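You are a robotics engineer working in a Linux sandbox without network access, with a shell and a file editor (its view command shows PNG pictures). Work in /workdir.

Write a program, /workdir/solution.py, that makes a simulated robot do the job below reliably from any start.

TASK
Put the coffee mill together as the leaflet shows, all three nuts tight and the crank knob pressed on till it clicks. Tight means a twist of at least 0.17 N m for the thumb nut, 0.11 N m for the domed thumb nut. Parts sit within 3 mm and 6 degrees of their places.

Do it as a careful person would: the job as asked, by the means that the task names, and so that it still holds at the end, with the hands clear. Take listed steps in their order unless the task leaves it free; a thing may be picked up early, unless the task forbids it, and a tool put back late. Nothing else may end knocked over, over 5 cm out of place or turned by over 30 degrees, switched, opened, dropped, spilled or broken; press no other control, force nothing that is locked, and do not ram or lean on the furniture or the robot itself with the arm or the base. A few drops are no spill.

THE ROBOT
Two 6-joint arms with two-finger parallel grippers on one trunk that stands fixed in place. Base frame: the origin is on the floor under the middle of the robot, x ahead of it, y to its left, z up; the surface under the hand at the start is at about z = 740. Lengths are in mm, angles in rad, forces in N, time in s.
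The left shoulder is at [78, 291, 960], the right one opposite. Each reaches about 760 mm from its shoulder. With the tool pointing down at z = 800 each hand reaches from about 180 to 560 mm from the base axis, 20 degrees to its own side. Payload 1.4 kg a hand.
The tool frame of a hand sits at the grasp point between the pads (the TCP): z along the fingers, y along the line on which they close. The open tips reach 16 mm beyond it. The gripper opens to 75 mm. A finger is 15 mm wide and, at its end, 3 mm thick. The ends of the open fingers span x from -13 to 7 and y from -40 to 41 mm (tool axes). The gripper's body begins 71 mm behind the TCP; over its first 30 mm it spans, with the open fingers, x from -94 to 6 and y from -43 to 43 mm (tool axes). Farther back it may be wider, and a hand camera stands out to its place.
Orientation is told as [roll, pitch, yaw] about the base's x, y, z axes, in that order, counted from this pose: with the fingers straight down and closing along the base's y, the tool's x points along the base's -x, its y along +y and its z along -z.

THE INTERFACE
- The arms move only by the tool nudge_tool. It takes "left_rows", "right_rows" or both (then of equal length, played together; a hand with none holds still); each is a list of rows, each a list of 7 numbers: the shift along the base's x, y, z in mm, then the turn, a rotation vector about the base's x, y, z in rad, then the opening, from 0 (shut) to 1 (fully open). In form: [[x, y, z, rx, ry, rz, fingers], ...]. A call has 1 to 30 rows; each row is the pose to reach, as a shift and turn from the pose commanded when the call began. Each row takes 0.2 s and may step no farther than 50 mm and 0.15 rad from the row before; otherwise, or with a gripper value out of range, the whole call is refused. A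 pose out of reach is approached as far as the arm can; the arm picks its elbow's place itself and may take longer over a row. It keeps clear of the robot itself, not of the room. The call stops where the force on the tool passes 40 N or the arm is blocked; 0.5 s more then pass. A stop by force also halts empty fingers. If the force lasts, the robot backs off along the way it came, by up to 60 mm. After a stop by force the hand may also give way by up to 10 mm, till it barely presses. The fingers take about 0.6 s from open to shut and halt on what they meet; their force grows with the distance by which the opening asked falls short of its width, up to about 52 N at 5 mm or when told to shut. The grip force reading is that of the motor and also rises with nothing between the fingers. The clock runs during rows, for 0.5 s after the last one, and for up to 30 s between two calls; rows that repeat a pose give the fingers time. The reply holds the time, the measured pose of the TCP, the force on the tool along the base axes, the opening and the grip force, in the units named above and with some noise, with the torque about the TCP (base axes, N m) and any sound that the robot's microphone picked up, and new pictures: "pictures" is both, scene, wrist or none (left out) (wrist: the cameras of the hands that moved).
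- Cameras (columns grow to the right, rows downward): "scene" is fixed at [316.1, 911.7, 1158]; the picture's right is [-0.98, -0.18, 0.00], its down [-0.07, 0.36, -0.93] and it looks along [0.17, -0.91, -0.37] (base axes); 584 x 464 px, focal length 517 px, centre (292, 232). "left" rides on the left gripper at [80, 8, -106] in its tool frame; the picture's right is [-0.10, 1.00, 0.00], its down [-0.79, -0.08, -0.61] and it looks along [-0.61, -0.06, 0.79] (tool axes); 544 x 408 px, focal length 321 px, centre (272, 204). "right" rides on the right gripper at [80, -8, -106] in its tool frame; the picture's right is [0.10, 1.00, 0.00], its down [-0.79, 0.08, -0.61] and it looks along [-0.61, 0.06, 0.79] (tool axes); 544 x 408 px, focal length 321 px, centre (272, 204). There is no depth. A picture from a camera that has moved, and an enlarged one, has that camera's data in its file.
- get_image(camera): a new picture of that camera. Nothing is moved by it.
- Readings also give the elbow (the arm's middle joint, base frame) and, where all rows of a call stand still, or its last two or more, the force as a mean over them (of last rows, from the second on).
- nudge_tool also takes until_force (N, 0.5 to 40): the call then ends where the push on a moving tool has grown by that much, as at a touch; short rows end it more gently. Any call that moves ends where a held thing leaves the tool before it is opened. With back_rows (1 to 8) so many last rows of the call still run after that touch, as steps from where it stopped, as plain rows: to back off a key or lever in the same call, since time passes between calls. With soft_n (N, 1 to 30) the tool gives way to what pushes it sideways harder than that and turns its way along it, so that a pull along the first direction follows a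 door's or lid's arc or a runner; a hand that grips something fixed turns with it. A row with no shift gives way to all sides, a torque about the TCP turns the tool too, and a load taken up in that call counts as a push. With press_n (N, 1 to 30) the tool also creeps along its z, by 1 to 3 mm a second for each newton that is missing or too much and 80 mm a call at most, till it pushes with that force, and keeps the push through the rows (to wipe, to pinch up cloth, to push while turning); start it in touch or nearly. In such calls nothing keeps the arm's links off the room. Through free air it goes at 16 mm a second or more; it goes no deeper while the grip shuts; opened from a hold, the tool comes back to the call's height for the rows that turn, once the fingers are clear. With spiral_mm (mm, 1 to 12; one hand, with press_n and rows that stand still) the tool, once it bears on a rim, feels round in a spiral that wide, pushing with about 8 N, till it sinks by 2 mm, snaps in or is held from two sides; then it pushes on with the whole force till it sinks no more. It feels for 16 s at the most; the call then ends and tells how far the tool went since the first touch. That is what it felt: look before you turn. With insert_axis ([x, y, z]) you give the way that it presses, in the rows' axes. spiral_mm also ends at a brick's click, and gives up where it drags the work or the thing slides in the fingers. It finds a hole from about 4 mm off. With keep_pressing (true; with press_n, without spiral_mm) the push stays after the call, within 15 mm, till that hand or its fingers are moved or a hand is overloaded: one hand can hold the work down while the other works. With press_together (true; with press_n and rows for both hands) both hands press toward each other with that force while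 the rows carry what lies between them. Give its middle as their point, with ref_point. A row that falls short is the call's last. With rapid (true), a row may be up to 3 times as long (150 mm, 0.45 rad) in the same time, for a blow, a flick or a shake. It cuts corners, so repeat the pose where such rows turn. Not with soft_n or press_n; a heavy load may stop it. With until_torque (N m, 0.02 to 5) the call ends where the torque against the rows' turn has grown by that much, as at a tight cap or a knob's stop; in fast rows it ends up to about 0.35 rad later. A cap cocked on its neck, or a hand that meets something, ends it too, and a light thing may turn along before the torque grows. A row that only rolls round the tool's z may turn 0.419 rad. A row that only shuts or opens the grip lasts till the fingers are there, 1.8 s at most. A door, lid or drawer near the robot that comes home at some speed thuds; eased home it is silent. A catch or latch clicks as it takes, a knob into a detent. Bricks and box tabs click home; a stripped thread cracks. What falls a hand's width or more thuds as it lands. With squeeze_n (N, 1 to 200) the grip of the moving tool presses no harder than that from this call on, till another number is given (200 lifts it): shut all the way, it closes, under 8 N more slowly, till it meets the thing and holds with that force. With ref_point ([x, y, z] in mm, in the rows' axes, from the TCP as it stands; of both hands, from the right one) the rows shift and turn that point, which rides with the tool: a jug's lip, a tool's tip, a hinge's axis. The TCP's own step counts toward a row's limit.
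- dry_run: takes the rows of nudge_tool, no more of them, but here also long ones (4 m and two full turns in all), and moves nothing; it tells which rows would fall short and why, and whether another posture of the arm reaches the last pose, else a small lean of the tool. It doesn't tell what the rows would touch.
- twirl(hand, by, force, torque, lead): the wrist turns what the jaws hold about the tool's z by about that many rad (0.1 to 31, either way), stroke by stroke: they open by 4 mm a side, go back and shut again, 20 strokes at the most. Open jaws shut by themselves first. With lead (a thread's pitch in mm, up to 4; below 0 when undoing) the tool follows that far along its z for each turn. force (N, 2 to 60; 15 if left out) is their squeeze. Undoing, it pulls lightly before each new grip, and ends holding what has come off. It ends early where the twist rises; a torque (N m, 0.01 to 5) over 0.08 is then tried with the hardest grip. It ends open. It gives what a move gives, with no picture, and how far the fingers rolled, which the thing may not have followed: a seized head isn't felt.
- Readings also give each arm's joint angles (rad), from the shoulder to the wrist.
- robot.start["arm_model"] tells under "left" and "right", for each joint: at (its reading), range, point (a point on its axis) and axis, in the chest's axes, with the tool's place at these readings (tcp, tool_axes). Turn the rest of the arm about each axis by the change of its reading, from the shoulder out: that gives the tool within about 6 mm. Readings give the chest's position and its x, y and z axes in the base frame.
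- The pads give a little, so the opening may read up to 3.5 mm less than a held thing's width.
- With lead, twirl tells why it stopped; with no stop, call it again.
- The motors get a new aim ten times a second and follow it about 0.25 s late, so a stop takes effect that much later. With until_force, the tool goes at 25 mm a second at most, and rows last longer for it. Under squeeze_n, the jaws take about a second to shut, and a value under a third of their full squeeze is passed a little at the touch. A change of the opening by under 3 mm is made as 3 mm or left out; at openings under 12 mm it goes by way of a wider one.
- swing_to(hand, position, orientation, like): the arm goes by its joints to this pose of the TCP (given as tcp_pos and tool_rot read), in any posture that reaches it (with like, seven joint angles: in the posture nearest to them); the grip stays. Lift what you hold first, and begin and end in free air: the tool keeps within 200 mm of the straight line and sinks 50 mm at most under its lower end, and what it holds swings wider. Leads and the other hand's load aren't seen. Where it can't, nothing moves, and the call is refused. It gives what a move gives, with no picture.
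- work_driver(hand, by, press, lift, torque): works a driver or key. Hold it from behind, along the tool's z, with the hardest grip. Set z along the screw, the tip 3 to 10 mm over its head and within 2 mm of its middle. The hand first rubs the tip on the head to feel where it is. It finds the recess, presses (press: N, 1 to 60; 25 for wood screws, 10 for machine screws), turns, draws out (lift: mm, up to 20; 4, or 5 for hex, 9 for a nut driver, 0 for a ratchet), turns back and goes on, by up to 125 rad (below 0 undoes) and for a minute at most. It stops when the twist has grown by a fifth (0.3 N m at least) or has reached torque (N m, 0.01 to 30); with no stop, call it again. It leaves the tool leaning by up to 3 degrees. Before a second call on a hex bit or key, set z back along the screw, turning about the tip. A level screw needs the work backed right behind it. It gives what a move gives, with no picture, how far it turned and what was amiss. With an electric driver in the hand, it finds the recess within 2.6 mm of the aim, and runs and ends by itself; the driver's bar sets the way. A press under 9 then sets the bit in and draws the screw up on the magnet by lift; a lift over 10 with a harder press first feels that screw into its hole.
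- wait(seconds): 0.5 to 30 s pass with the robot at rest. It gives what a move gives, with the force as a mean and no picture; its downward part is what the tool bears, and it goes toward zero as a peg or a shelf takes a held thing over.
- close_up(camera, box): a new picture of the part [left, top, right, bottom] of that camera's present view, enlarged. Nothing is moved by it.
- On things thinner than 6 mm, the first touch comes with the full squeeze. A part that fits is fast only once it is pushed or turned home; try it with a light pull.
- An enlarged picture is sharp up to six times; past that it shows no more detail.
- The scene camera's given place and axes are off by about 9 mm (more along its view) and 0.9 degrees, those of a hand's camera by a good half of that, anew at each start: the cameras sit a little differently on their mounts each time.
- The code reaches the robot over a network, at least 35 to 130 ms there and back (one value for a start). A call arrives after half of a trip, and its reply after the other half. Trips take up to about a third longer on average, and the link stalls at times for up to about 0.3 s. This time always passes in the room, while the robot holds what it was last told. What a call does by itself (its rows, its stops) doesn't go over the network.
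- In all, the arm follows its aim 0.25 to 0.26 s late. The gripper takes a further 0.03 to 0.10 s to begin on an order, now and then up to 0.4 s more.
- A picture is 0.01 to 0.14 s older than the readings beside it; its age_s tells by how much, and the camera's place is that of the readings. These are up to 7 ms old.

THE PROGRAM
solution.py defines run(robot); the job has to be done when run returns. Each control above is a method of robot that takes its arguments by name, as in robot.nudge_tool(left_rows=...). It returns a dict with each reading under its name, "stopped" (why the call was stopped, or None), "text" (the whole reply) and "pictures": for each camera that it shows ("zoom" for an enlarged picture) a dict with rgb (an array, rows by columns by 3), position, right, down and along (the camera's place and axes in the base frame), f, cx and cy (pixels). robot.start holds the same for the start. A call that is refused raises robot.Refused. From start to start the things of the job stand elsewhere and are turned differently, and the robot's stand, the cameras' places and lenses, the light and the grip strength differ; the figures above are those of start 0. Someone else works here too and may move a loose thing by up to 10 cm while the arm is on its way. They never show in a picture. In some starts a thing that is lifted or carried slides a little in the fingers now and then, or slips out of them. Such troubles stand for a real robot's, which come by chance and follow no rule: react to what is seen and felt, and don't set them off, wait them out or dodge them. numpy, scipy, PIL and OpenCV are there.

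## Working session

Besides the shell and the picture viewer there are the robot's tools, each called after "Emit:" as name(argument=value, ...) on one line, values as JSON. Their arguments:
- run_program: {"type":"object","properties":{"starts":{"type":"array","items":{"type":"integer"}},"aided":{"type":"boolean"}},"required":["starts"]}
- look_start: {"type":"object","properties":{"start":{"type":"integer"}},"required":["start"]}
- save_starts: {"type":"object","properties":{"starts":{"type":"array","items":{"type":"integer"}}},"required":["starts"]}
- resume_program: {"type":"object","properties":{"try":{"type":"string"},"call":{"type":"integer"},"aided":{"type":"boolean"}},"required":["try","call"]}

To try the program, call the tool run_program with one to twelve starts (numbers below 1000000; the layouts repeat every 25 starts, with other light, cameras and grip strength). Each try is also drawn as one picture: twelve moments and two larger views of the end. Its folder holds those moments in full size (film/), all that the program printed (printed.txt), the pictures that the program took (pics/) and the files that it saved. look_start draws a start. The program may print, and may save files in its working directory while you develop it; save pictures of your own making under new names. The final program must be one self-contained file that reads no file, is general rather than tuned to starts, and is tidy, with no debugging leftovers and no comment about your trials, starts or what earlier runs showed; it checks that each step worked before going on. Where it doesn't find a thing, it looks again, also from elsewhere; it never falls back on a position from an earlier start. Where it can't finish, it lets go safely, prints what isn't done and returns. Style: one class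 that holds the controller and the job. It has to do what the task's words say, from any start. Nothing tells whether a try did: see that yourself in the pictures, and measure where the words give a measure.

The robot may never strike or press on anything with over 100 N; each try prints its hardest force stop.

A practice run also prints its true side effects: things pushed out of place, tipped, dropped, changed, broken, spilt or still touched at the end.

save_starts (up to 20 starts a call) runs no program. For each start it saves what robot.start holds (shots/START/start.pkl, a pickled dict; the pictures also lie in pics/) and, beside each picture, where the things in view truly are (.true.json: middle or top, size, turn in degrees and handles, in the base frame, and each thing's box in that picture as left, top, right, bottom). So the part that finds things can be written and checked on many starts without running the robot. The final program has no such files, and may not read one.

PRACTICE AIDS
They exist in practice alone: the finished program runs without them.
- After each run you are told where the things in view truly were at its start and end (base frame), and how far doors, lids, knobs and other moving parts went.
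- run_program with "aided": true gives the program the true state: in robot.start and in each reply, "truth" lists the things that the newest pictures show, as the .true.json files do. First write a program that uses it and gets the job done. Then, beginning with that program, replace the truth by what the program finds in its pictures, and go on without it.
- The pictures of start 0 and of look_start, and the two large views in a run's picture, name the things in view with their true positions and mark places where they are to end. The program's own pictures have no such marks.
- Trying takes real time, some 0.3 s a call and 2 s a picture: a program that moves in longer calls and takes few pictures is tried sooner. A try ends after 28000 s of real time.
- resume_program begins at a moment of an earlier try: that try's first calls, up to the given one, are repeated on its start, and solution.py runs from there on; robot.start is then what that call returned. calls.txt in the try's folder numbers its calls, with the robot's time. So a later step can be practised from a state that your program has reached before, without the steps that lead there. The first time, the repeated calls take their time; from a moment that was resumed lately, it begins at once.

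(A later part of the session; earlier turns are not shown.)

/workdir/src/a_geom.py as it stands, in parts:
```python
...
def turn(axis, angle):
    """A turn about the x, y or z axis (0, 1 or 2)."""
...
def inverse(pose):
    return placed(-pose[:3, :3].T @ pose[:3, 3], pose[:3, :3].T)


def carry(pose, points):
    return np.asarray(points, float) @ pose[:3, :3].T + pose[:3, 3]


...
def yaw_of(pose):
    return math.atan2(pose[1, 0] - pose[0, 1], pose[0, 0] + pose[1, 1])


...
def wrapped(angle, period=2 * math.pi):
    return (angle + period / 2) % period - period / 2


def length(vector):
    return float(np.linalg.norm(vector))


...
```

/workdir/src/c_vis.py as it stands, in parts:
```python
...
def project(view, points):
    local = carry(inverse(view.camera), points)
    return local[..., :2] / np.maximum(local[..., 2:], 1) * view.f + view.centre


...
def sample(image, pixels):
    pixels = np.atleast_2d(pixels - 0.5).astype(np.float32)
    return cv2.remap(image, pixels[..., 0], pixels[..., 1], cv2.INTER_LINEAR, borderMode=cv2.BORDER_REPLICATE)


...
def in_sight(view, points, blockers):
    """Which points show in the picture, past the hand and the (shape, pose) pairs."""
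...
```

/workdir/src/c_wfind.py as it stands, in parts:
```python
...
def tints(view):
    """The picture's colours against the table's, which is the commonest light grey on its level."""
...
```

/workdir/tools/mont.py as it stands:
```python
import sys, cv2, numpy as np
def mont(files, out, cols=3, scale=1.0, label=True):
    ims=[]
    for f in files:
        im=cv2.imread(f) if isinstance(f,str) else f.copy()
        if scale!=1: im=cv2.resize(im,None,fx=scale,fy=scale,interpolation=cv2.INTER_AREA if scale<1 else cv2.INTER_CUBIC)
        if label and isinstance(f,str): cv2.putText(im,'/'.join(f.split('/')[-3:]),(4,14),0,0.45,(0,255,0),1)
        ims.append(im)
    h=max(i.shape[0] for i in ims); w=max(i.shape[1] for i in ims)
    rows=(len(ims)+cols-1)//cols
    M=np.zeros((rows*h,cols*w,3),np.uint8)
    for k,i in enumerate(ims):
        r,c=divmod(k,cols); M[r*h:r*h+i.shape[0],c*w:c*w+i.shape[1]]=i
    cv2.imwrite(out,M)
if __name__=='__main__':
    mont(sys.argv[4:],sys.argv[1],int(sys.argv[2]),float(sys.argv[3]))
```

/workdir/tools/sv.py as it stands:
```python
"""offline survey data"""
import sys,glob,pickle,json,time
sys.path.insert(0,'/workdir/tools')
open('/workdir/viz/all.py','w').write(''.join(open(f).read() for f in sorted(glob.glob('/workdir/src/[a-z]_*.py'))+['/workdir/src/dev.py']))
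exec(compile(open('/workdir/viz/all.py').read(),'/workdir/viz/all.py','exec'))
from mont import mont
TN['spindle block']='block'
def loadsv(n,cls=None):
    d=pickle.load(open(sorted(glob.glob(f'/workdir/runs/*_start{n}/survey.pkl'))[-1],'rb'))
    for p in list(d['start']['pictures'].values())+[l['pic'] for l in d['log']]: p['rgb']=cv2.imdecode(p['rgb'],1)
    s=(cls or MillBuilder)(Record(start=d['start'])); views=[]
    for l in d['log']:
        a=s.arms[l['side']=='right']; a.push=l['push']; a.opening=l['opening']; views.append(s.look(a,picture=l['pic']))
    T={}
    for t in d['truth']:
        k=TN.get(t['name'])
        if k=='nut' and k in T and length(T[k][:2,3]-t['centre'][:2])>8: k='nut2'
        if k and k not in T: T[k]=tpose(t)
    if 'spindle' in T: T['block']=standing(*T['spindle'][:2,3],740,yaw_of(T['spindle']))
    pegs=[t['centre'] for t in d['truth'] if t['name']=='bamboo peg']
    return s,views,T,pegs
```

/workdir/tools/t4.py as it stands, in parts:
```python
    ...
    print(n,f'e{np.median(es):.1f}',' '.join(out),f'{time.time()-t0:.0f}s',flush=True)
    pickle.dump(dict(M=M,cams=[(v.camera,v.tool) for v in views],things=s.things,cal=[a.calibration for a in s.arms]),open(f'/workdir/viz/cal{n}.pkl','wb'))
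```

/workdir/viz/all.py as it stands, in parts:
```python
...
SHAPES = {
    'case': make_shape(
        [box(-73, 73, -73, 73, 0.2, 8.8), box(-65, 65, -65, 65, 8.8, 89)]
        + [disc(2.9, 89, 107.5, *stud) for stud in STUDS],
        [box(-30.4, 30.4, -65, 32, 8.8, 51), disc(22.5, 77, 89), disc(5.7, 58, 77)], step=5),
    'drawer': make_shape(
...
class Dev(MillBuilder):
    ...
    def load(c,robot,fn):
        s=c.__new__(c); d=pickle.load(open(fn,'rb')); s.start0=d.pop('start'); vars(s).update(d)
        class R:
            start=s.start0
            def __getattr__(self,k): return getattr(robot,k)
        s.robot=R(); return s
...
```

```bash
cd /workdir; ls exp; for f in exp/p11.py exp/p12.py exp/p17.py exp/p18.py exp/p19.py exp/p20.py; do echo "#### $f"; cat $f; done; python tools/tab.py | head -60
```

```text
e1.py
e2.py
e3.py
e4.py
e5.py
jc.py
p1.py
p10.py
p11.py
p12.py
p13.py
p14.py
p15.py
p16.py
p17.py
p18.py
p19.py
p2.py
p20.py
p3.py
p4.py
p5.py
p6.py
p7.py
p8.py
p9.py
ph.py
s1.py
slide.py
#### exp/p11.py
def torques(s,a):
    l=s.last; h=a.side; fr=joint_frames(a.foot,a.readings); J=joint_effects(fr,fr[-1][:3,3]); J[:3]/=1000
    return J.T@np.r_[l.get(h+'_mean force',l[h+'_contact_force']),l[h+'_wrist_torque']]
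def run(robot):
    s=Ph.load(robot,'/workdir/runs/027_start15/ck_nutover.pkl'); L,R=s.arms; T=s.things; case=T['case']; a=L; seat=s.seat; t=a.held
    at=lambda h,d=(0,0): s.hold_at(a,shift(*d)@case.pose@raised(seat,h))
    for k in range(5):
        s.case(a); s.inhand(a)
        w=s.hand(a)[:2,1]; w=w/length(w)
        slide(s,a,case.pose@raised(seat,14),w,th=10*DEG,back=3,far=8)
        if (inverse(case.pose)@s.part(a))[2,3]<102.5: break
        s.go(a,at(35),pace=4); s.go(a,at(28),pace=4)
    s.go(a,at(1),pace=2,touching=True,pictures='wrist'); print(s.rel(a),s.tr('nut')); s.save('nuton')
    H=s.hand(a); c=s.part(a)[:3,3]; z=H[2,3]; cl=s.cloud(t)
    def pose(y,z): return standing(c[0],c[1],z,y)@shift(1.7)@pointing()
    ys=np.arange(-180,180,5)*DEG; ok=[y for y in ys if s.clearance(a,pose(y,z-6),34,cl)>4]; print(np.round(np.array(ok)/DEG))
    y=yaw_of(H@turn(1,math.pi)); hi=lo=y
    while s.clearance(a,pose(hi+.05,z-6),34,cl)>4 and hi<y+4: hi+=.05
    while s.clearance(a,pose(lo-.05,z-6),34,cl)>4 and lo>y-4: lo-=.05
    print('range',lo/DEG,hi/DEG)
    def arc(y0,y1,z0,z1):
        n=2+int(abs(y1-y0)/.12); return [joint_angles(true_foot(a),pose(y0+(y1-y0)*u,z0+(z1-z0)*u))[0] for u in np.linspace(0,1,n)[1:]]
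    for k in range(14):
        s.grip(a,0,squeeze_n=12); z=s.hand(a)[2,3]
        s.drive(a,arc(y,lo,z-2,z-3),touching=True,rest=2,pictures='wrist'); s.show(a,f'stroke {k} {(y-lo)/DEG:.0f}'); print('   tau',torques(s,a),'sq',s.last['left_grasp_force'],s.tr('nut')[-1],s.tr('case'),s.last['time_s'])
        z=s.hand(a)[2,3]; s.grip(a,34); s.drive(a,arc(lo,hi,z,z),opening=34); y=hi; s.show(a,'back')
#### exp/p12.py
def run(robot):
    s=Ph.load(robot,'/workdir/runs/028_start15/ck_nuton.pkl'); L,R=s.arms; T=s.things; case=T['case']; a=L; seat=s.seat; t=a.held
    s.call('get_image',camera='left'); print(s.tr('nut'))
    H=s.hand(a); c=s.part(a)[:3,3]; z=H[2,3]+1
    def pose(y,z): return standing(c[0],c[1],z,y)@shift(1.7)@pointing()
    y=yaw_of(H@turn(1,math.pi)); lo,hi=9*DEG,115*DEG
    def arc(y0,y1,z0,z1,st=.25):
        n=2+int(abs(y1-y0)/st); return [joint_angles(true_foot(a),pose(y0+(y1-y0)*u,z0+(z1-z0)*u))[0] for u in np.linspace(0,1,n)[1:]]
    tot=0; hits=0
    for k in range(30):
        s.grip(a,0,squeeze_n=10); zz=z-min(tot/6.28,6.5)
        s.drive(a,arc(y,lo,zz-1,zz-1.3),touching=True,rest=2,rapid=True,pictures='wrist' if k%4==0 or k>18 else 'none'); tot+=y-lo; s.show(a,f'stroke {k} {tot/6.28:.1f}'); print('   sq',s.last['left_grasp_force'],s.tr('nut')[-1:],s.tr('case'),s.last['time_s'])
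        hits+=s.last['left_wrist_torque'][2]>.16
        s.grip(a,32); s.drive(a,arc(lo,hi,zz,zz),opening=32,rapid=True); y=hi
        if hits>=2: break
    s.save('rundown')
    for sq in (8,12,16,22,30,200):
        s.grip(a,0,squeeze_n=sq); print('SQUEEZE',sq)
        for k in range(5):
            s.drive(a,arc(y,y-.05,zz,zz,.02),touching=True,rest=3,pictures='wrist' if k==4 else 'none'); y-=.05; s.show(a)
        print(s.tr('nut')[-1:],s.tr('case'),s.last['left_grasp_force']); s.grip(a,32)
#### exp/p17.py
def run(robot):
    s=Ph.load(robot,'/workdir/runs/033_start15/ck_caged.pkl'); L,R=s.arms; T=s.things; case=T['case']; a=L
    t=a.held; H=s.hand(a); c=s.part(a)[:3,3]; z=H[2,3]; off=a.grasp[0,3]
    def pose(y,z): return standing(c[0],c[1],z,y)@shift(off)@pointing()
    y=yaw_of(H@turn(1,math.pi)); lo,hi=-125*DEG,100*DEG
    def arc(y0,y1,z0,z1,st=.25):
        n=2+int(abs(y1-y0)/st); return [joint_angles(true_foot(a),pose(y0+(y1-y0)*u,z0+(z1-z0)*u))[0] for u in np.linspace(0,1,n)[1:]]
    tot=0; seated=False
    TZ=lambda: s.last['left_wrist_torque'][2]
    for k in range(16):
        s.grip(a,0,squeeze_n=30)
        while y>lo+.01 and not seated:
            y1=max(lo,y-max(.6,5.4*6.28-tot)); zz=z-min(tot/6.28,7)
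            s.drive(a,arc(y,y1,zz-1,zz-1.3),touching=True,rest=2,rapid=True,pictures='wrist' if tot>5.9*6.28 else 'none'); tot+=y-y1; y=y1; s.show(a,f'stroke {k} {tot/6.28:.2f}')
            if tot>5.9*6.28: print('   ',s.tr('dome'),s.tr('crank'))
            seated=TZ()>.18
        s.grip(a,36)
        if seated: break
        s.drive(a,arc(lo,hi,zz,zz),opening=36,rapid=True); y=hi
    s.drive(a,arc(y,0,zz,zz),opening=36,rapid=True); y=0
    s.save('seated')
    s.grip(a,0,squeeze_n=200)
    for k in range(12):
        s.drive(a,arc(y,y-.04,zz,zz,.02),touching=True,rest=3,pictures='wrist' if k%2 else 'none'); y-=.04; s.show(a)
        if k%2: print('   ',s.tr('dome'),s.tr('crank'),s.tr('case'))
    s.release(a,36,0); s.go(a,raised(s.hand(a),40),pace=8)
    s.grip(R,50); s.go(R,s.hand(R)@shift(z=-50),pace=8,pictures='both')
    print('FREE',*[(n,s.tr(n)) for n in ('dome','crank','washer','wheel','spindle','lid','case')])
    s.save('tight')
    s.scene(case.pose[:3,3]+(0,0,150),70)
#### exp/p18.py
def run(robot):
    s=Ph.load(robot,'/workdir/runs/034_start15/ck_tight.pkl'); L,R=s.arms; T=s.things; case=T['case']; cr=T['crank']; t=T['knob']
    s.call('get_image',camera='left'); print(s.tr('crank'))
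    cr.pose=standing(*T['spindle'].pose[:2,3],905,-102*DEG)@turn(1,4*DEG)
    s.park(R); a=L
    seat=inverse(case.pose)@standing(*carry(cr.pose,(CRANK_ARM,0,6)),yaw_of(case.pose))
    a,Gp,seat=s.plan(t,seat,0,arms=[L],top=40); s.pick(a,t,Gp,31); yaw=yaw_of(case.pose@seat)
    pin=lambda: carry(cr.pose,(CRANK_ARM,0,21))
    s.travel(a,s.hold_at(a,standing(*pin()+(0,0,25),yaw))); s.save('knobover')
    for k in range(4):
        s.inhand(a); s.locate(a,cr,radius=8,spread=(3,3,2,.01,.02,.08),pts=carry(cr.pose,list(itertools.product((-15,110),(-25,25),(0,30))))); print(s.tr('crank'),s.tr('knob'),pin())
        P=standing(*pin(),yaw); u=cr.pose[:2,0]/length(cr.pose[:2,0])
        if k==0:
            s.go(a,s.hold_at(a,raised(P,4)),pace=4); s.go(a,s.hold_at(a,raised(P,-7)),pace=3,touching=True,pictures='wrist'); s.show(a); print('  pin',s.part(a)[:3,3]-pin(),s.tr('crank'),s.tr('knob'))
            if s.part(a)[2,3]<pin()[2]-4: break
        elif enter(s,a,P,u*(-1)**k): break
        s.go(a,s.hold_at(a,raised(P,25)),pace=5)
    s.save('knobon')
    for d in range(10,60,5):
        r=s.go(a,s.hold_at(a,raised(P,-d)),pace=3,touching=True,rest=2,pictures='wrist'); s.show(a,f'press {d}'); print('   ',s.part(a)[:3,3]-P[:3,3],s.tr('crank'),s.tr('knob'),s.tr('case'))
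        if 'click' in r['text'] or r['stopped']: break
    s.go(a,s.hand(a),touching=True); s.release(a,47,0); s.go(a,raised(s.hand(a),40),pace=8,pictures='both')
    print('FREE',*[(n,s.tr(n)) for n in ('knob','dome','crank','washer','wheel','spindle','lid','case')],sep='\n')
    s.save('knob')
    s.scene(case.pose[:3,3]+(0,0,150),100)
#### exp/p19.py
def run(robot):
    s=Ph.load(robot,'/workdir/runs/034_start15/ck_tight.pkl'); L,R=s.arms; T=s.things; case=T['case']; cr=T['crank']; t=T['knob']
    s.call('get_image',camera='left'); print(s.tr('crank'))
    cr.pose=standing(*T['spindle'].pose[:2,3],905,-102*DEG)@turn(1,4*DEG)
    M=s.hand(R); s.go(R,M@shift(z=-150),pace=20); a=L
    seat=inverse(case.pose)@standing(*carry(cr.pose,(CRANK_ARM,0,6)),yaw_of(case.pose))
    a,Gp,seat=s.plan(t,seat,0,arms=[L],top=40); s.pick(a,t,Gp,31); yaw=yaw_of(case.pose@seat)
    pin=lambda: carry(cr.pose,(CRANK_ARM,0,21))
    s.travel(a,s.hold_at(a,standing(*pin()+(0,0,25),yaw)))
    for k in range(4):
        s.inhand(a); s.locate(a,cr,radius=8,spread=(3,3,2,.01,.02,.08),pts=carry(cr.pose,list(itertools.product((-15,110),(-25,25),(0,30))))); print(s.tr('crank'),s.tr('knob'),pin())
        P=standing(*pin(),yaw); u=cr.pose[:2,0]/length(cr.pose[:2,0])
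        if k==0:
            s.go(a,s.hold_at(a,raised(P,4)),pace=4); s.go(a,s.hold_at(a,raised(P,-7)),pace=3,touching=True); s.show(a)
            if s.part(a)[2,3]<pin()[2]-4: break
        elif enter(s,a,P,u*(-1)**k): break
        s.go(a,s.hold_at(a,raised(P,25)),pace=5)
    s.go(a,s.hold_at(a,raised(P,-14)),pace=3,touching=True)
    s.release(a,47,0); s.go(a,raised(s.hand(a),40),pace=8,pictures='wrist')
    ALL=lambda tag: print(tag,*[(n,s.tr(n)) for n in ('knob','dome','crank','lid')],sep='\n   ')
    ALL('on'); s.go(a,shift(-60,80,30)@s.hand(a))
    def side(p,y,r): return upright(cr.pose)@shift(CRANK_ARM+1,0,14)@turn(2,math.pi+y)@pointing(0,p)@turn(2,r)@shift(-1,0,-12)
    cl=s.cloud(cr,t); best=[]
    for p in (84,90):
        for y in (-45,-30,-15,0,15,30):
            for r in (-90,90):
                H=side(p*DEG,y*DEG,r*DEG); room=min(joint_angles(true_foot(R),H@shift(z=-d))[1] for d in (0,50)); c=s.clearance(R,H,70,cl); print(p,y,r,round(room,2),round(c,1),end=' | ')
                best.append((min(room,.25)+.002*p-.002*abs(y)-(c<10),p,y,r))
    _,p,y,r=max(best); print(p,y,r); Hc=side(p*DEG,y*DEG,r*DEG)
    s.travel(R,Hc@shift(z=-50),opening=70); s.save('side')
    v=s.look(R); body=[(T[n].shape,inverse(case.pose)@T[n].pose) for n in ('case','hopper','lid','wheel','crank','knob','dome')]
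    f=refine(v,body,seek(v,body,case.pose,40),[15,15,15,.05,.05,.05],(),(8,5,3,2,1)); print(ps(f.pose),f.support); s.pic(v,[(sh,f.pose@l) for sh,l in body],'right')
    M=f.pose@inverse(case.pose); Hc=M@Hc
    s.go(R,Hc@shift(z=-30),pace=8); s.go(R,Hc,pace=5,pictures='both'); ALL('around')
    for sq in (15,25,35,200):
        r=s.grip(R,0,squeeze_n=sq,pictures='wrist'); s.show(R,f'pinch {sq}'); print(r['right_grasp_force'],[k for k in r if not k.startswith(('left','right'))]); ALL('pinched')
        if 'click' in r['text']: break
    print(r['text'][:900])
    s.grip(R,70); s.go(R,Hc@shift(z=-50),pace=8,pictures='both'); ALL('free')
    s.scene(case.pose[:3,3]+(0,0,150),100)
    s.grip(R,70); s.go(R,raised(Hc,0),pace=8); s.go(R,raised(Hc,22),pace=4,pictures='wrist'); ALL('lifted'); s.go(R,Hc,pace=3);  s.go(R,Hc@shift(z=-50),pace=8,pictures='both'); ALL('free')
#### exp/p20.py
def run(robot):
    s=Ph(robot); L,R=s.arms; T=s.things; t0=time.time()
    s.begin(robot,[R,L]); case=T['case']; print('cal done',s.last['time_s'],time.time()-t0)
    cl=s.cloud(case); best=[]
    for w in range(4):
        for f in (0,180):
            for p in (0,10,20,30):
                Gc=turn(2,w*90*DEG)@shift(0,43.5,0)@pinch(0,0,81,f*DEG,p*DEG)
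                best.append((min(s.score(L,case.pose@turn(2,d)@Gc,60,cl,(0,50)) for d in (0,.6))-.1*p,w,f,p,Gc))
    b=max(best,key=lambda o:o[0]); print(b[:4]); Gc=b[4]
    try:
        s.travel(L,raised(case.pose@Gc,45),opening=60); s.case(L); case.pose=upright(case.pose)
        s.go(L,raised(case.pose@Gc,20),pace=8); s.go(L,case.pose@Gc,pace=4,rest=3); s.show(L,'at'); s.grip(L,0,squeeze_n=200); s.show(L,'gripped')
        L.held=case; L.grasp=inverse(s.hand(L))@case.pose; P=case.pose.copy(); L.doubt=L.doubt+.015**2
        for h in (15,30,50):
            s.go(L,s.hold_at(L,raised(P,h)),pace=5,rest=3,pictures='wrist'); s.show(L,f'lift {h}'); print('  ',ps(s.part(L)),s.tr('case'))
        Q=P@turn(2,.6)
        s.go(L,s.hold_at(L,raised(Q,50)),pace=10,rest=3,pictures='wrist'); s.show(L,'turned'); print('  ',ps(s.part(L)),s.tr('case'))
        for h in (10,0,-10,-20):
            s.go(L,s.hold_at(L,raised(Q,h)),pace=4,touching=True,rest=3,pictures='wrist'); s.show(L,f'down {h}'); print('  ',ps(s.part(L)),s.tr('case'))
        L.doubt=L.doubt+.015**2; s.release(L,60,40); print('  ',s.tr('case')); case.fitted=False
    except Setback as e: print('SETBACK',e)
    used=L
    for name in ('ring','nut','nut2','lid','bush','wheel','dome','knob','crank'):
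        if name not in T: continue
        t=T[name]; kind=name.strip('2'); width,tip=GR[kind]; cl=s.cloud(t)
        opts=[(s.score(a,t.pose@pinch(0,0,tip,y*DEG,p*DEG),width+16,cl,(0,150))-abs(p-13)*.1,a.side,y,p) for a in s.arms for p in (13,25) for y in (range(0,360,30) if kind!='crank' else (0,180))]
        sc,side,y,p=max(opts); a=s.arms[side=='right']
        if sc<0 or t.pose[1,3]<-120: print('skip',name); continue
        try:
            if a is not used: s.park(used)
            used=a; Gp=pinch(0,0,tip,y*DEG,p*DEG); P0=t.pose.copy()
            s.travel(a,raised(t.pose@Gp,45),opening=width+16); s.locate(a,t,radius=12); print('   truth',s.tr(kind))
            t.pose=standing(*t.pose[:3,3],yaw_of(P0) if t.anchor.round else yaw_of(t.pose)); P=t.pose.copy()
            s.go(a,raised(P@Gp,20),pace=8); s.go(a,P@Gp,pace=4); s.grip(a,0,squeeze_n=200); o0=a.opening; a.held=t; a.grasp=inverse(s.hand(a))@P
            if o0<width-5: print('MISSED',name,o0); a.held=None; s.grip(a,width+16); s.go(a,raised(P@Gp,60)); continue
            for Q in (raised(P,40),raised(P,140),shift(-50,40*a.sign,150)@P,raised(P,140),raised(P,40)):
                r=s.go(a,s.hold_at(a,Q),pace=15)
                if r['stopped'] or a.opening<o0-2: break
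            if r['stopped'] or a.opening<o0-2:
                s.call('wait',seconds=1.5); s.call('get_image',camera=a.side); print('LOST',name,s.last.get('time_s'),ps(s.part(a)),a.opening,s.tr(kind)); s.call('get_image',camera='scene'); print('   ',s.tr(kind)); a.held=None; s.grip(a,50); continue
            s.inhand(a,tilt=.15); print('CARRIED',name,o0,a.opening,s.tr(kind))
            s.go(a,s.hold_at(a,raised(P,0)),pace=5,touching=True); s.release(a,width+16,0); t.fitted=False; s.go(a,raised(s.hand(a),45),pace=10)
        except Setback as e: print('SETBACK',name,e); a.held=None; s.grip(a,50)
    print('done',time.time()-t0)
0 L [289.3, 168.9, 1018.2] R [273.2, -445.5, 991.9] chest [-0.0, 0.0, 960.1] sh [60.0, 300.0, -40.9] [60.0, -300.0, -40.9] cam [ 316.1  911.7 1158. ] z0 740.0
     bush(440,155,-73) case(565,148,-173) crk(350,409,85) knob(300,-71,166) dome(369,-68,-6) ring(458,10,143) hop(544,337,159) lid(353,297,176) drw(289,30,0) whl(389,178,92) spin(569,-71,-82) nut(378,-7,32) nut(690,-98,-8) wsh(518,-78,-82)
1 L [308.7, 121.4, 996.8] R [305.6, -133.5, 995.2] chest [-0.0, -0.1, 959.9] sh [60.0, 300.0, -40.9] [60.0, -300.0, -40.9] cam [ 119.5 -584.3 1128.3] z0 740.0
     bush(531,-187,178) case(531,86,81) crk(360,231,101) knob(541,-49,37) dome(413,185,0) ring(437,-56,104) hop(608,293,-166) lid(441,258,89) drw(371,74,1) whl(456,-169,76) spin(680,-116,-100) nut(349,-121,128) nut(674,27,58) wsh(629,-107,-100)
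2 L [315.2, 117.4, 995.6] R [276.6, -186.1, 1016.4] chest [0.1, 0.0, 960.1] sh [60.0, 300.0, -40.9] [60.0, -300.0, -40.9] cam [ 260.5 -696.3 1226.3] z0 740.0
     bush(633,-200,1) case(456,35,-8) crk(238,225,-81) knob(427,-107,-125) dome(235,59,-153) ring(307,-54,-30) hop(510,316,-123) lid(358,220,-2) drw(317,74,5) whl(581,22,-69) spin(541,-114,-94) nut(371,-96,5) nut(569,-45,47) wsh(490,-110,-94)
3 L [336.3, 255.3, 995.5] R [296.4, -401.7, 990.8] chest [-0.1, -0.0, 960.1] sh [60.0, 300.0, -40.9] [60.0, -300.0, -40.9] cam [ 138.6  884.  1290.9] z0 740.0
     bush(263,396,161) case(530,188,26) crk(306,323,-95) knob(300,0,52) dome(397,18,-33) ring(610,7,34) hop(514,369,2) lid(388,354,-91) drw(338,198,-102) whl(319,101,164) spin(516,-33,-114) nut(301,-136,-146) nut(714,-86,36) wsh(468,-11,-114)
4 L [250.1, 104.5, 1023.5] R [306.1, -132.1, 995.3] chest [-0.1, 0.0, 960.0] sh [60.0, 300.0, -40.9] [60.0, -300.0, -40.9] cam [ -83.2  893.2 1180.9] z0 740.0
     case(455,105,155) crk(201,299,-131) knob(438,-44,147) dome(574,-193,-174) ring(213,-110,-44) hop(463,317,109) lid(317,279,-83) drw(233,53,173) whl(285,182,-36) spin(362,-66,-64) nut(520,-61,19) nut(307,122,123) wsh(315,-89,-64)
5 L [331.8, 214.0, 994.1] R [266.1, -57.0, 994.3] chest [-0.1, -0.2, 960.2] sh [60.0, 300.0, -40.9] [60.0, -300.0, -40.9] cam [  14.4  820.8 1115.3] z0 740.0
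     bush(408,294,-22) case(576,189,-91) crk(370,366,-147) knob(353,-106,56) dome(579,-41,-151) ring(365,46,22) hop(637,348,-3) lid(499,331,-81) drw(408,165,-155) whl(454,-29,-161) spin(527,42,-87) nut(376,-16,-8) nut(634,-88,157) wsh(475,39,-87)
6 L [267.0, 57.0, 995.9] R [300.7, -255.3, 994.0] chest [0.0, -0.0, 959.9] sh [60.0, 300.0, -40.9] [60.0, -300.0, -40.9] cam [ 118.7  744.3 1255.3] z0 740.0
     bush(280,-45,-95) case(424,48,-99) crk(255,224,-108) knob(279,-188,19) dome(340,-201,164) ring(364,-97,-122) hop(499,235,103) lid(350,195,-172) drw(282,70,1) whl(549,-71,52) spin(481,-217,-74) nut(251,-290,-105) nut(452,-69,134) wsh(431,-231,-74)
7 L [310.0, 118.8, 996.0] R [308.3, -122.0, 995.7] chest [0.1, -0.0, 960.0] sh [60.0, 300.0, -40.9] [60.0, -300.0, -40.9] cam [ 105.6 1111.7 1243. ] z0 740.0
     bush(393,-46,-121) case(510,56,-103) crk(261,264,-86) knob(397,-112,-3) dome(387,133,-134) ring(323,-171,58) hop(495,234,92) lid(351,254,-144) drw(308,51,3) whl(380,7,180) spin(535,-157,-77) nut(258,-157,174) nut(479,-88,8) wsh(484,-169,-77)
8 L [257.8, 89.8, 995.1] R [310.6, -117.7, 994.7] chest [-0.0, -0.0, 959.8] sh [60.0, 300.0, -40.9] [60.0, -300.0, -40.9] cam [  54.5  769.3 1255.9] z0 740.0
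     case(479,80,-94) crk(296,301,-101) knob(336,206,160) dome(515,-152,15) ring(416,-49,-160) hop(563,370,52) lid(400,300,-177) drw(318,94,-144) whl(306,-75,10) spin(610,-76,-78) nut(559,193,-34) nut(633,14,1) wsh(559,-87,-78)
9 L [296.1, 150.9, 994.6] R [291.4, -159.2, 993.8] chest [0.0, -0.1, 960.0] sh [60.0, 300.0, -40.9] [60.0, -300.0, -40.9] cam [   9.7 -949.  1189.9] z0 740.0
     bush(321,-74,145) case(480,124,-91) crk(461,365,95) knob(331,-143,97) dome(618,21,-75) ring(390,2,-173) hop(578,280,2) lid(366,281,-109) drw(336,138,3) whl(395,-88,-99) spin(615,-95,-68) nut(484,-127,-135) nut(620,-29,-36) wsh(567,-114,-68)
10 L [292.5, 156.2, 996.1] R [304.2, -137.1, 994.2] chest [-0.0, 0.1, 960.0] sh [60.0, 300.0, -40.9] [60.0, -300.0, -40.9] cam [ 135.8 -638.3 1125.8] z0 740.0
     bush(449,-116,105) case(491,124,-91) crk(274,318,75) knob(293,-160,27) dome(364,-74,25) ring(614,131,173) hop(584,277,-88) lid(378,323,6) drw(362,89,177) whl(555,-86,-132) spin(487,-54,-88) nut(358,-128,101) nut(559,-22,136) wsh(435,-56,-88)
11 L [303.3, 139.8, 995.6] R [310.9, -118.7, 994.6] chest [0.1, -0.0, 959.8] sh [60.0, 300.0, -40.9] [60.0, -300.0, -40.9] cam [ 185.1  771.9 1193.1] z0 740.0
     bush(556,23,-17) case(429,78,-91) crk(253,250,-72) knob(577,-96,59) dome(552,91,29) ring(322,-50,-121) hop(521,248,73) lid(364,225,-142) drw(263,79,-1) whl(371,-189,132) spin(491,-157,-70) nut(524,-42,131) nut(256,-38,-168) wsh(443,-175,-70)
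12 L [289.7, 166.2, 994.5] R [311.7, -116.9, 995.0] chest [-0.0, -0.1, 960.1] sh [60.0, 300.0, -40.9] [60.0, -300.0, -40.9] cam [ 165.3  754.1 1414.6] z0 740.0
     bush(411,-48,-63) case(368,153,-92) crk(210,349,133) knob(396,8,-94) dome(520,195,-66) ring(497,40,4) hop(463,310,-93) lid(313,361,85) drw(215,182,-20) whl(242,-16,65) spin(523,-52,-96) nut(326,-104,-32) nut(484,94,14) wsh(472,-47,-96)
13 L [304.1, 138.2, 995.3] R [305.8, -127.6, 995.6] chest [-0.0, -0.0, 960.2] sh [60.0, 300.0, -40.9] [60.0, -300.0, -40.9] cam [ 170.  -644.1 1079.9] z0 740.0
     bush(269,-47,103) case(395,188,-5) crk(200,371,-82) knob(207,-144,-101) dome(434,-34,60) ring(439,34,56) hop(472,382,-4) lid(290,334,-3) drw(219,123,32) whl(380,-105,-116) spin(505,-137,-96) nut(288,-4,-45) nut(377,29,-87) wsh(454,-132,-96)
14 L [283.2, 428.8, 991.3] R [325.9, -220.6, 994.4] chest [-0.1, -0.0, 960.1] sh [60.0, 300.0, -40.9] [60.0, -300.0, -40.9] cam [  -5.2 -764.8 1106.2] z0 740.0
     bush(264,-75,-175) case(423,63,-89) crk(242,180,-102) knob(414,-102,27) dome(633,-231,-29) ring(320,-153,-42) hop(515,312,111) lid(355,221,-71) drw(265,35,-173) whl(544,27,0) spin(584,-134,-87) nut(407,-196,-57) nut(587,188,-77) wsh(532,-137,-87)
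15 L [280.1, 181.0, 1032.0] R [263.6, -65.4, 994.2] chest [-0.1, -0.0, 959.9] sh [60.0, 300.0, -40.9] [60.0, -300.0, -40.9] cam [ 124.3 -509.4 1149.6] z0 740.0
     bush(563,85,85) case(403,215,-95) crk(233,494,94) knob(478,75,-169) dome(227,63,-16) ring(530,189,108) hop(543,479,-166) lid(304,375,-161) drw(371,45,80) whl(254,221,-103) spin(540,-4,-69) nut(572,265,134) nut(287,130,139) wsh(492,-23,-69)
16 L [312.9, 115.6, 997.0] R [259.9, -463.7, 993.6] chest [-0.1, 0.1, 960.0] sh [60.0, 300.0, -40.9] [60.0, -300.0, -40.9] cam [1.0000e+00 7.1660e+02 1.2601e+03] z0 740.0
     bush(336,136,176) case(491,34,111) crk(246,207,-71) knob(340,-148,97) dome(321,-2,-81) ring(330,81,108) hop(519,295,-49) lid(342,240,-114) drw(244,48,-7) whl(459,-203,-93) spin(517,-126,-100) nut(586,-96,7) nut(571,-184,-110) wsh(466,-116,-100)
17 L [254.6, 92.2, 997.3] R [266.4, -456.9, 991.0] chest [0.1, 0.2, 960.1] sh [60.0, 300.0, -40.9] [60.0, -300.0, -40.9] cam [ 217.4  766.6 1290.5] z0 740.0
     bush(274,158,30) case(446,89,5) crk(250,261,-94) knob(447,-150,30) dome(376,-169,-71) ring(522,-149,-98) hop(509,284,-69) lid(358,290,117) drw(290,0,24) whl(568,50,102) spin(517,-51,-85) nut(582,-59,29) nut(387,-39,117)
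18 L [271.0, 28.5, 997.0] R [312.3, -240.7, 995.0] chest [0.2, 0.3, 960.0] sh [60.0, 300.0, -40.9] [60.0, -300.0, -40.9] cam [ 193.5 -721.5 1169.8] z0 740.0
     bush(530,-136,-99) case(503,21,166) crk(438,210,-89) knob(278,-243,-118) dome(598,-127,59) ring(413,-118,-114) hop(551,200,-91) lid(348,188,63) drw(314,4,-7) whl(347,-242,-39) spin(517,-219,-83) nut(352,-104,-103) nut(338,-167,-173) wsh(465,-226,-83)
19 L [259.0, 91.9, 994.8] R [288.0, -167.3, 994.7] chest [-0.3, -0.0, 959.9] sh [60.0, 300.0, -40.9] [60.0, -300.0, -40.9] cam [ 139.7 -758.5 1118. ] z0 740.0
     bush(409,-29,-48) case(490,95,168) crk(276,315,10) knob(253,-276,-20) dome(451,-199,124) ring(311,13,105) hop(491,263,1) lid(308,233,-91) drw(286,106,86) whl(334,-138,159) spin(541,-127,-99) nut(550,-44,36) nut(454,-61,-30) wsh(489,-120,-99)
20 L [263.1, 74.8, 996.2] R [282.6, -177.5, 993.4] chest [-0.0, 0.1, 959.8] sh [60.0, 300.0, -40.9] [60.0, -300.0, -40.9] cam [ 168.2 -757.1 1217.1] z0 740.0
     bush(215,-156,-168) case(385,65,-90) crk(240,263,89) knob(206,-207,108) dome(203,-109,128) ring(284,-79,-26) hop(477,266,1) lid(323,215,-23) drw(229,68,-170) whl(328,-186,-161) spin(452,-96,-107) nut(503,-195,-96) nut(489,107,-102) wsh(403,-80,-107)
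21 L [297.6, 156.2, 994.6] R [259.5, -78.2, 994.6] chest [0.0, -0.2, 960.1] sh [60.0, 300.0, -40.9] [60.0, -300.0, -40.9] cam [ 268.   962.1 1145.5] z0 740.0
     bush(321,59,-94) case(485,165,-90) crk(294,312,100) knob(431,-68,-16) dome(395,50,73) ring(612,108,-59) hop(554,359,-45) lid(397,366,-68) drw(326,191,84) whl(385,-6,80) spin(591,-65,-70) nut(291,4,106) nut(597,167,6) wsh(542,-83,-70)
22 L [249.1, 113.2, 1019.8] R [262.9, -64.9, 996.0] chest [-0.2, -0.1, 960.0] sh [60.0, 300.0, -40.9] [60.0, -300.0, -40.9] cam [  31.2  941.3 1188.9] z0 740.0
     bush(404,-90,124) case(466,155,-15) crk(305,435,-119) knob(235,-55,-116) dome(487,10,-14) ring(308,136,-112) hop(477,338,-80) lid(312,312,-91) drw(200,316,-170) whl(221,43,-62) spin(404,2,-99) nut(554,-120,-169) wsh(353,10,-99)
23 L [319.4, 230.0, 994.2] R [267.7, -46.1, 994.4] chest [0.0, 0.1, 960.0] sh [60.0, 300.0, -40.9] [60.0, -300.0, -40.9] cam [ 160.4 -566.2 1207.1] z0 740.0
     bush(216,375,147) case(421,172,-95) crk(264,383,-84) knob(245,63,75) dome(273,134,-163) ring(351,11,37) hop(514,387,-47) lid(352,394,113) drw(285,230,-5) whl(579,254,-12) spin(566,-36,-108) nut(492,62,-127) nut(421,51,-158) wsh(517,-20,-108)
24 L [311.1, 115.3, 995.2] R [322.4, -227.2, 994.3] chest [0.0, 0.2, 960.0] sh [60.0, 300.0, -40.9] [60.0, -300.0, -40.9] cam [ -70.9  745.2 1225.6] z0 740.0
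     bush(335,-50,-14) case(435,65,-90) crk(254,220,-44) knob(285,125,172) dome(578,-196,129) ring(463,-102,-102) hop(524,281,-145) lid(367,210,-173) drw(566,65,-169) whl(326,63,174) spin(583,-129,-88) nut(326,-129,-115) nut(399,-95,-89) wsh(531,-130,-88)
```

View /workdir/start0/pics/000_scene.png

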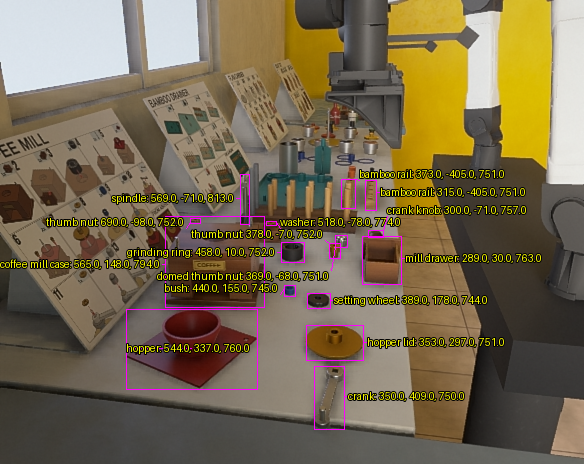

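```bash
cd /workdir; cat exp/p16.py; cat > tools/t5.py <<'E'
from sv import *
ims=[]
for n in map(int,sys.argv[1:]):
    s,views,T,pegs=loadsv(n); d=pickle.load(open(f'/workdir/viz/cal{n}.pkl','rb'))
    for v,(c,t) in zip(views,d['cams']): v.camera,v.tool=c,t
    P=d['M']@T['case']; k=0
    for v in views:
        eye=carry(inverse(P),v.camera[:3,3]); u=project(v,carry(P,[(0,0,45)]))[0]
        if (u>30).all() and (u<v.size-30).all() and k<4 and abs(eye[1])>110:
            r=int(110*v.f/length(eye)); im=np.pad(v.rgb[...,::-1],((200,200),(200,200),(0,0)))[int(u[1])+200-r:int(u[1])+200+r,int(u[0])+200-r:int(u[0])+200+r]
            im=cv2.resize(im,(200,200),interpolation=cv2.INTER_CUBIC); cv2.putText(im,f'{n} {"F" if eye[1]<0 else "B"}',(2,14),0,.5,(0,0,255)); ims.append(im); k+=1
ims+=[ims[0]*0]*(-len(ims)%7)
cv2.imwrite('/workdir/viz/t5.png',np.vstack([np.hstack(ims[i:i+7]) for i in range(0,len(ims),7)]))
E
cd tools; OMP_NUM_THREADS=1 python t5.py 100 101 102 103 104 105 106 107
```

```text
def run(robot):
    s=Ph.load(robot,'/workdir/runs/032_start15/ck_dome.pkl'); L,R=s.arms; T=s.things; case=T['case']; a=L
    s.call('get_image',camera='left'); print(s.tr('wheel'),s.tr('crank'),s.tr('washer'),s.tr('dome'))
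    cr=T['crank']; cr.pose=standing(*T['spindle'].pose[:2,3],905,yaw_of(cr.pose))@turn(1,8*DEG)
    def cage(p,y): return upright(cr.pose)@shift(CRANK_ARM,0,0)@turn(2,math.pi+y)@pointing(0,p)@shift(-1,0,-3)
    cl=s.cloud(cr)
    for p in (45,60,75,85):
        for y in (-30,0,30): print(p,y,round(joint_angles(true_foot(R),cage(p*DEG,y*DEG))[1],2),round(s.clearance(R,cage(p*DEG,y*DEG),40,cl),1),end=' | ')
    Hc=cage(70*DEG,0); s.travel(R,Hc@shift(z=-50),opening=50)
    v=s.look(R); body=[(T[n].shape,inverse(case.pose)@T[n].pose) for n in ('case','hopper','lid','wheel','crank')]
    f=refine(v,body,seek(v,body,case.pose,40),[15,15,15,.05,.05,.05],(),(8,5,3,2,1)); print(ps(f.pose),f.support); s.pic(v,[(sh,f.pose@l) for sh,l in body],'right')
    M=f.pose@inverse(case.pose); Hc=M@Hc
    print(s.call('dry_run',right_rows=[[0,20,0,0,0,0,.5],[0,50,-20,0,0,0,.5]])['text'])
    s.go(R,Hc@shift(z=-30),pace=8); s.go(R,Hc,pace=5); s.grip(R,24,pictures='both'); s.save('caged')
    strokes(s,a,14,0,7,('dome','spindle','crank')); s.save('turned')
    s.scene(case.pose[:3,3]+(0,0,150),70)
```

View /workdir/viz/t5.png

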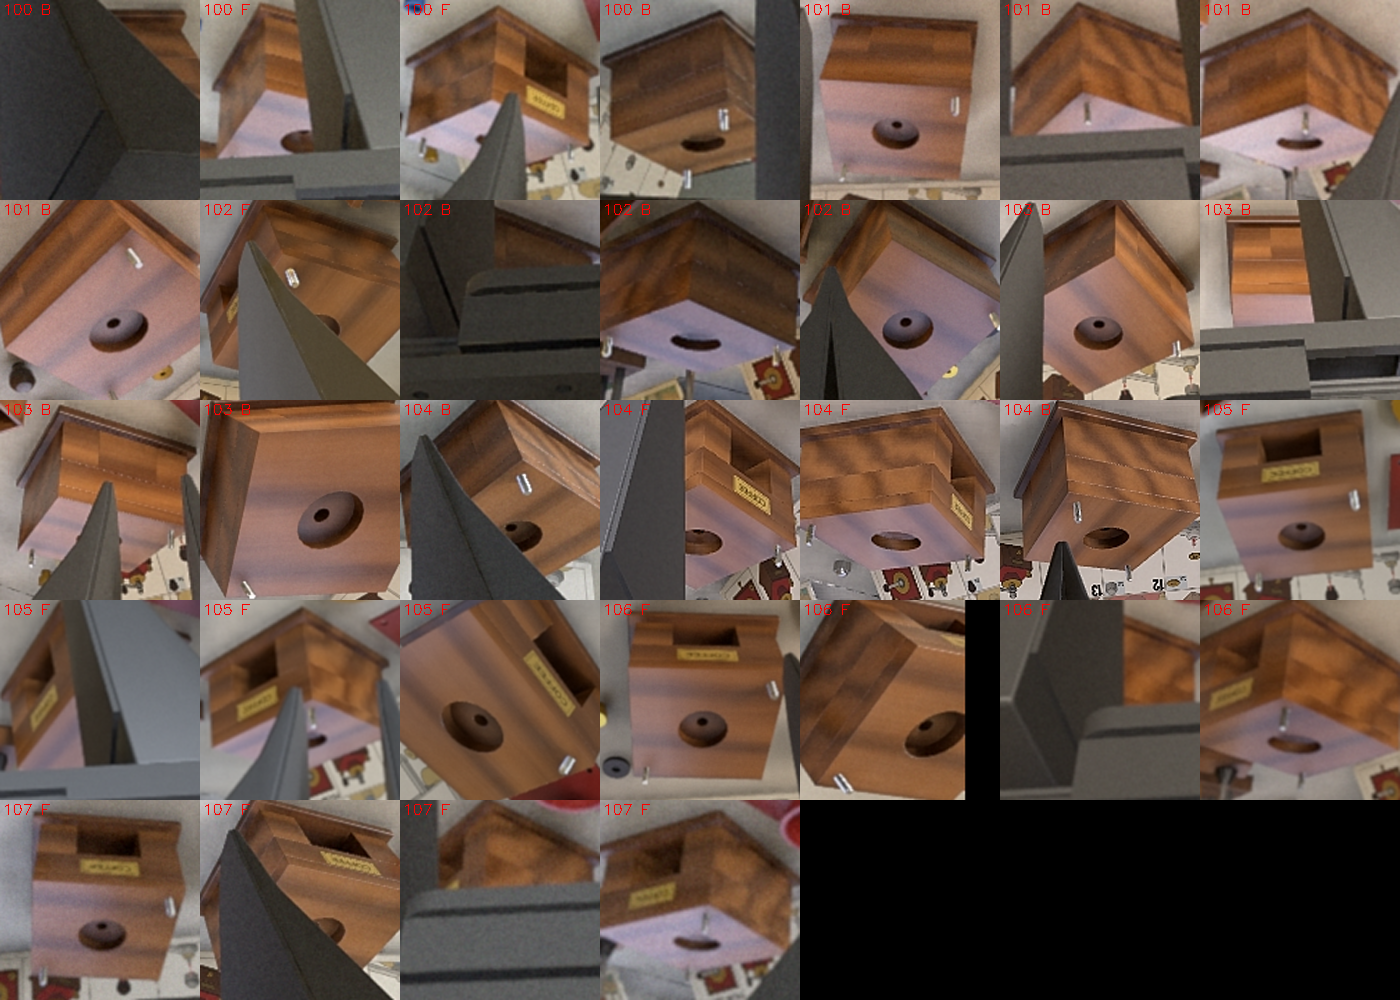

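```bash
cd /workdir; cat > tools/t6.py <<'E'
from sv import *
ims=[]
for n in map(int,sys.argv[1:]):
    s,views,T,pegs=loadsv(n); d=pickle.load(open(f'/workdir/viz/cal{n}.pkl','rb'))
    for v,(c,t) in zip(views,d['cams']): v.camera,v.tool=c,t
    P0=d['things']['case'].pose; Pt=d['M']@T['case']; P0=P0@turn(2,round(wrapped(yaw_of(Pt)-yaw_of(P0))/(math.pi/2))*math.pi/2); out=[]
    for k in range(4):
        P=P0@turn(2,k*math.pi/2); o=[]
        for v in views:
            g=lambda xs: carry(P,[(x,-65.3,z) for x in xs for z in (62,67,72)])
            A,B=g((-15,-8,0,8,15)),g((-52,-42,42,52)); bl=[(SHAPES['case'],P)]
            a,b=in_sight(v,A,bl),in_sight(v,B,bl); eye=carry(inverse(P),v.camera[:3,3])-(0,-65,67); c=-eye[1]/length(eye)
            if a.sum()>5 and b.sum()>3 and c>.1:
                L=np.log(v.rgb.astype(np.float32)+4); e=np.median(sample(L,project(v,A[a]))[0],0)-np.median(sample(L,project(v,B[b]))[0],0)
                o.append(f'{e[1]-e[0]:.2f}({c:.1f})')
                if k==0 and c>.5 and len(ims)<12 and a.all():
                    G=np.dstack(np.broadcast_arrays(*np.meshgrid(np.arange(-70,70,.5),np.arange(95,0,-.5)),0.))[...,[0,2,1]]+(0,-65,0)
                    ims.append(sample(v.rgb[...,::-1].copy(),project(v,carry(P,G))))
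        out.append(' '.join(o))
    print(n,' | '.join(out))
ims+=[ims[0]*0]*(-len(ims)%4)
cv2.imwrite('/workdir/viz/t5.png',np.vstack([np.hstack(ims[i:i+4]) for i in range(0,len(ims),4)]))
E
cd tools; OMP_NUM_THREADS=1 python t6.py 100 101 102 103 104 105 106 107 108 109 110 111
```

```text
100 0.24(0.6) | -0.00(0.7) 0.07(0.3) 0.02(0.5) 0.03(0.5) 0.04(0.5) 0.08(0.9) -0.13(0.8) | -0.00(0.8) 0.05(0.8) 0.01(0.1) | 
101  | -0.04(0.5) | 0.01(0.7) 0.01(0.6) 0.01(0.5) 0.02(0.8) -0.08(0.1) -0.03(0.8) | -0.05(0.8) -0.05(0.9) -0.03(0.2)
102 0.36(0.8) 0.18(0.9) 0.06(0.2) 0.08(0.1) |  | 0.06(0.7) 0.00(0.3) | -0.00(0.6) -0.04(0.4) 0.09(0.5) -0.03(0.3) -0.01(0.8) 0.02(0.7)
103 0.19(0.6) 0.17(0.6) |  | -0.02(0.3) -0.02(0.8) -0.02(0.8) -0.06(0.2) -0.01(0.1) | -0.04(0.4) -0.03(0.2) -0.09(0.4) -0.05(0.3) 0.03(0.8) 0.22(0.9)
104 0.19(0.5) 0.12(0.3) | -0.03(0.5) 0.18(0.3) -0.05(0.7) 0.00(0.4) -0.05(0.7) 0.00(0.5) | 0.02(0.3) -0.45(0.9) 0.00(0.5) -0.08(0.5) | 
105 0.18(0.7) 0.24(0.6) 0.17(0.5) 0.20(0.6) 0.18(0.9) 0.07(0.2) 0.14(0.8) | 0.40(0.8) 0.37(0.9) 0.04(0.3) |  | 0.04(0.5)
106 0.20(0.5) 0.32(0.5) 0.10(0.2) 0.27(0.8) 0.15(0.7) | 0.01(0.6) 0.04(0.8) 0.04(0.9) -0.02(0.2) 0.04(0.2) 0.03(0.4) |  | -0.03(0.7) -0.03(0.2)
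107 0.17(0.7) 0.32(0.4) 0.19(0.6) 0.18(0.5) 0.16(0.8) 0.20(0.7) | -0.03(0.8) -0.11(0.9) 0.09(0.3) |  | -0.05(0.5) -0.15(0.1)
108 0.20(0.6) 0.12(0.4) 0.31(0.5) 0.14(0.3) 0.14(0.8) 0.19(0.7) 0.07(0.1) | 0.08(0.8) 0.05(0.2) |  | 0.03(0.6) -0.05(0.2)
109 0.19(0.6) 0.17(0.4) 0.32(0.5) 0.14(0.4) 0.22(0.8) -0.10(0.1) 0.13(0.7) 0.07(0.2) | 0.04(0.5) 0.03(0.8) 0.02(0.9) 0.02(0.2) |  | 0.04(0.7) 0.07(0.6)
110 0.20(0.6) 0.11(0.4) 0.28(0.5) 0.15(0.4) 0.19(0.8) 0.06(0.1) 0.16(0.7) | -0.48(0.8) 0.07(0.9) 0.04(0.2) |  | 0.07(0.6)
111 0.14(0.4) 0.09(0.3) 0.11(0.4) 0.10(0.2) 0.20(0.8) 0.14(0.7) | 0.06(0.5) -0.02(0.9) -0.00(0.1) |  | 0.06(0.7) -0.07(0.2)
```

View /workdir/viz/t5.png

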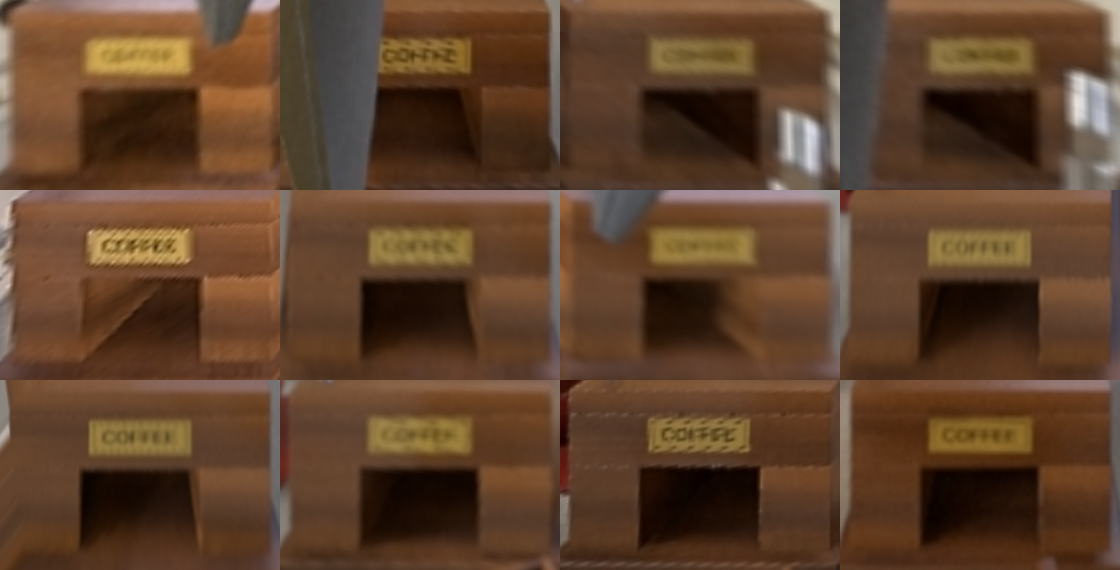

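```bash
cd /workdir; cat > tools/t6.py <<'E'
from sv import *
LA,WA=[],[]
for n in map(int,sys.argv[1:]):
    s,views,T,pegs=loadsv(n); d=pickle.load(open(f'/workdir/viz/cal{n}.pkl','rb'))
    for v,(c,t) in zip(views,d['cams']): v.camera,v.tool=c,t
    P0=d['things']['case'].pose; Pt=d['M']@T['case']; P0=P0@turn(2,round(wrapped(yaw_of(Pt)-yaw_of(P0))/(math.pi/2))*math.pi/2); out=[]
    for k in range(4):
        P=P0@turn(2,k*math.pi/2); o=[]
        for v in views:
            g=lambda xs: carry(P,[(x,-65.5,z) for x in xs for z in (62,67,72)])
            A,B=g((-18,-9,0,9,18)),g((-52,-42,42,52)); bl=[(SHAPES['case'],P)]
            a,b=in_sight(v,A,bl),in_sight(v,B,bl); eye=carry(inverse(P),v.camera[:3,3])-(0,-65,67); c=-eye[1]/length(eye)
            if a.sum()>5 and b.sum()>3 and c>.3:
                L=tints(v); e=np.median(sample(L,project(v,A[a]))[0],0); w=np.median(sample(L,project(v,B[b]))[0],0); (WA if k else LA).append(np.r_[e,e-w])
                dd=e-w; o.append(f'{min(-dd[0]*2,-dd[1],dd[2]):.2f}')
        out.append(' '.join(o))
    print(n,' | '.join(out))
for X in (LA,WA): print(np.percentile(X,[5,25,50,75,95],axis=0))
E
cd tools; OMP_NUM_THREADS=1 python t6.py 100 101 102 103 104 105 106 107 108 109 110 111
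```

```text
100 0.10 | -0.18 -0.08 -0.15 -0.09 -0.21 -0.22 | -0.09 -0.06 | 
101  | 0.02 | -0.15 -0.09 -0.04 -0.11 -0.11 | -0.10 -0.16
102 -0.14 0.35 |  | -0.12 | 0.06 -0.10 -0.32 -0.01 -0.03 0.07
103 0.16 0.18 |  | -0.10 -0.04 -0.06 | -0.04 -0.12 -0.09 -0.06 -0.55
104 0.09 0.14 | -0.13 -0.14 -0.12 -0.12 -0.16 | -1.26 -0.07 -0.18 | 
105 0.19 0.20 0.22 0.24 0.20 0.23 | -0.46 -0.40 -0.04 |  | -0.06
106 0.17 -0.14 0.14 0.30 | -0.10 -0.11 -0.16 -0.11 |  | -0.07
107 0.27 -0.03 0.28 0.16 0.23 0.32 | 0.01 -0.29 -0.10 |  | -0.11
108 0.19 0.19 -0.20 0.20 0.35 0.12 | -0.19 |  | 0.05
109 0.21 0.14 -0.13 0.19 0.19 0.25 | -0.07 0.04 -0.16 |  | -0.03 0.05
110 0.27 0.21 -0.07 0.19 0.24 0.28 | -0.95 -0.13 |  | -0.01 0.06
111 0.16 0.10 0.15 0.29 0.25 | -0.10 -0.14 |  | 0.03
[[ 0.14 -0.74 -0.44 -0.31 -0.39  0.36]
 [ 0.16 -0.64 -0.37 -0.2  -0.24  0.51]
 [ 0.18 -0.55 -0.27 -0.18 -0.19  0.56]
 [ 0.19 -0.47 -0.24 -0.16 -0.14  0.62]
 [ 0.2  -0.38 -0.1  -0.1   0.14  0.72]]
[[ 0.26 -0.7  -1.19 -0.08 -0.22 -0.21]
 [ 0.34 -0.5  -1.04 -0.03 -0.05 -0.11]
 [ 0.37 -0.36 -0.84 -0.01 -0.   -0.03]
 [ 0.41 -0.29 -0.65  0.02  0.06  0.14]
 [ 0.47 -0.19 -0.54  0.07  0.29  0.27]]
```

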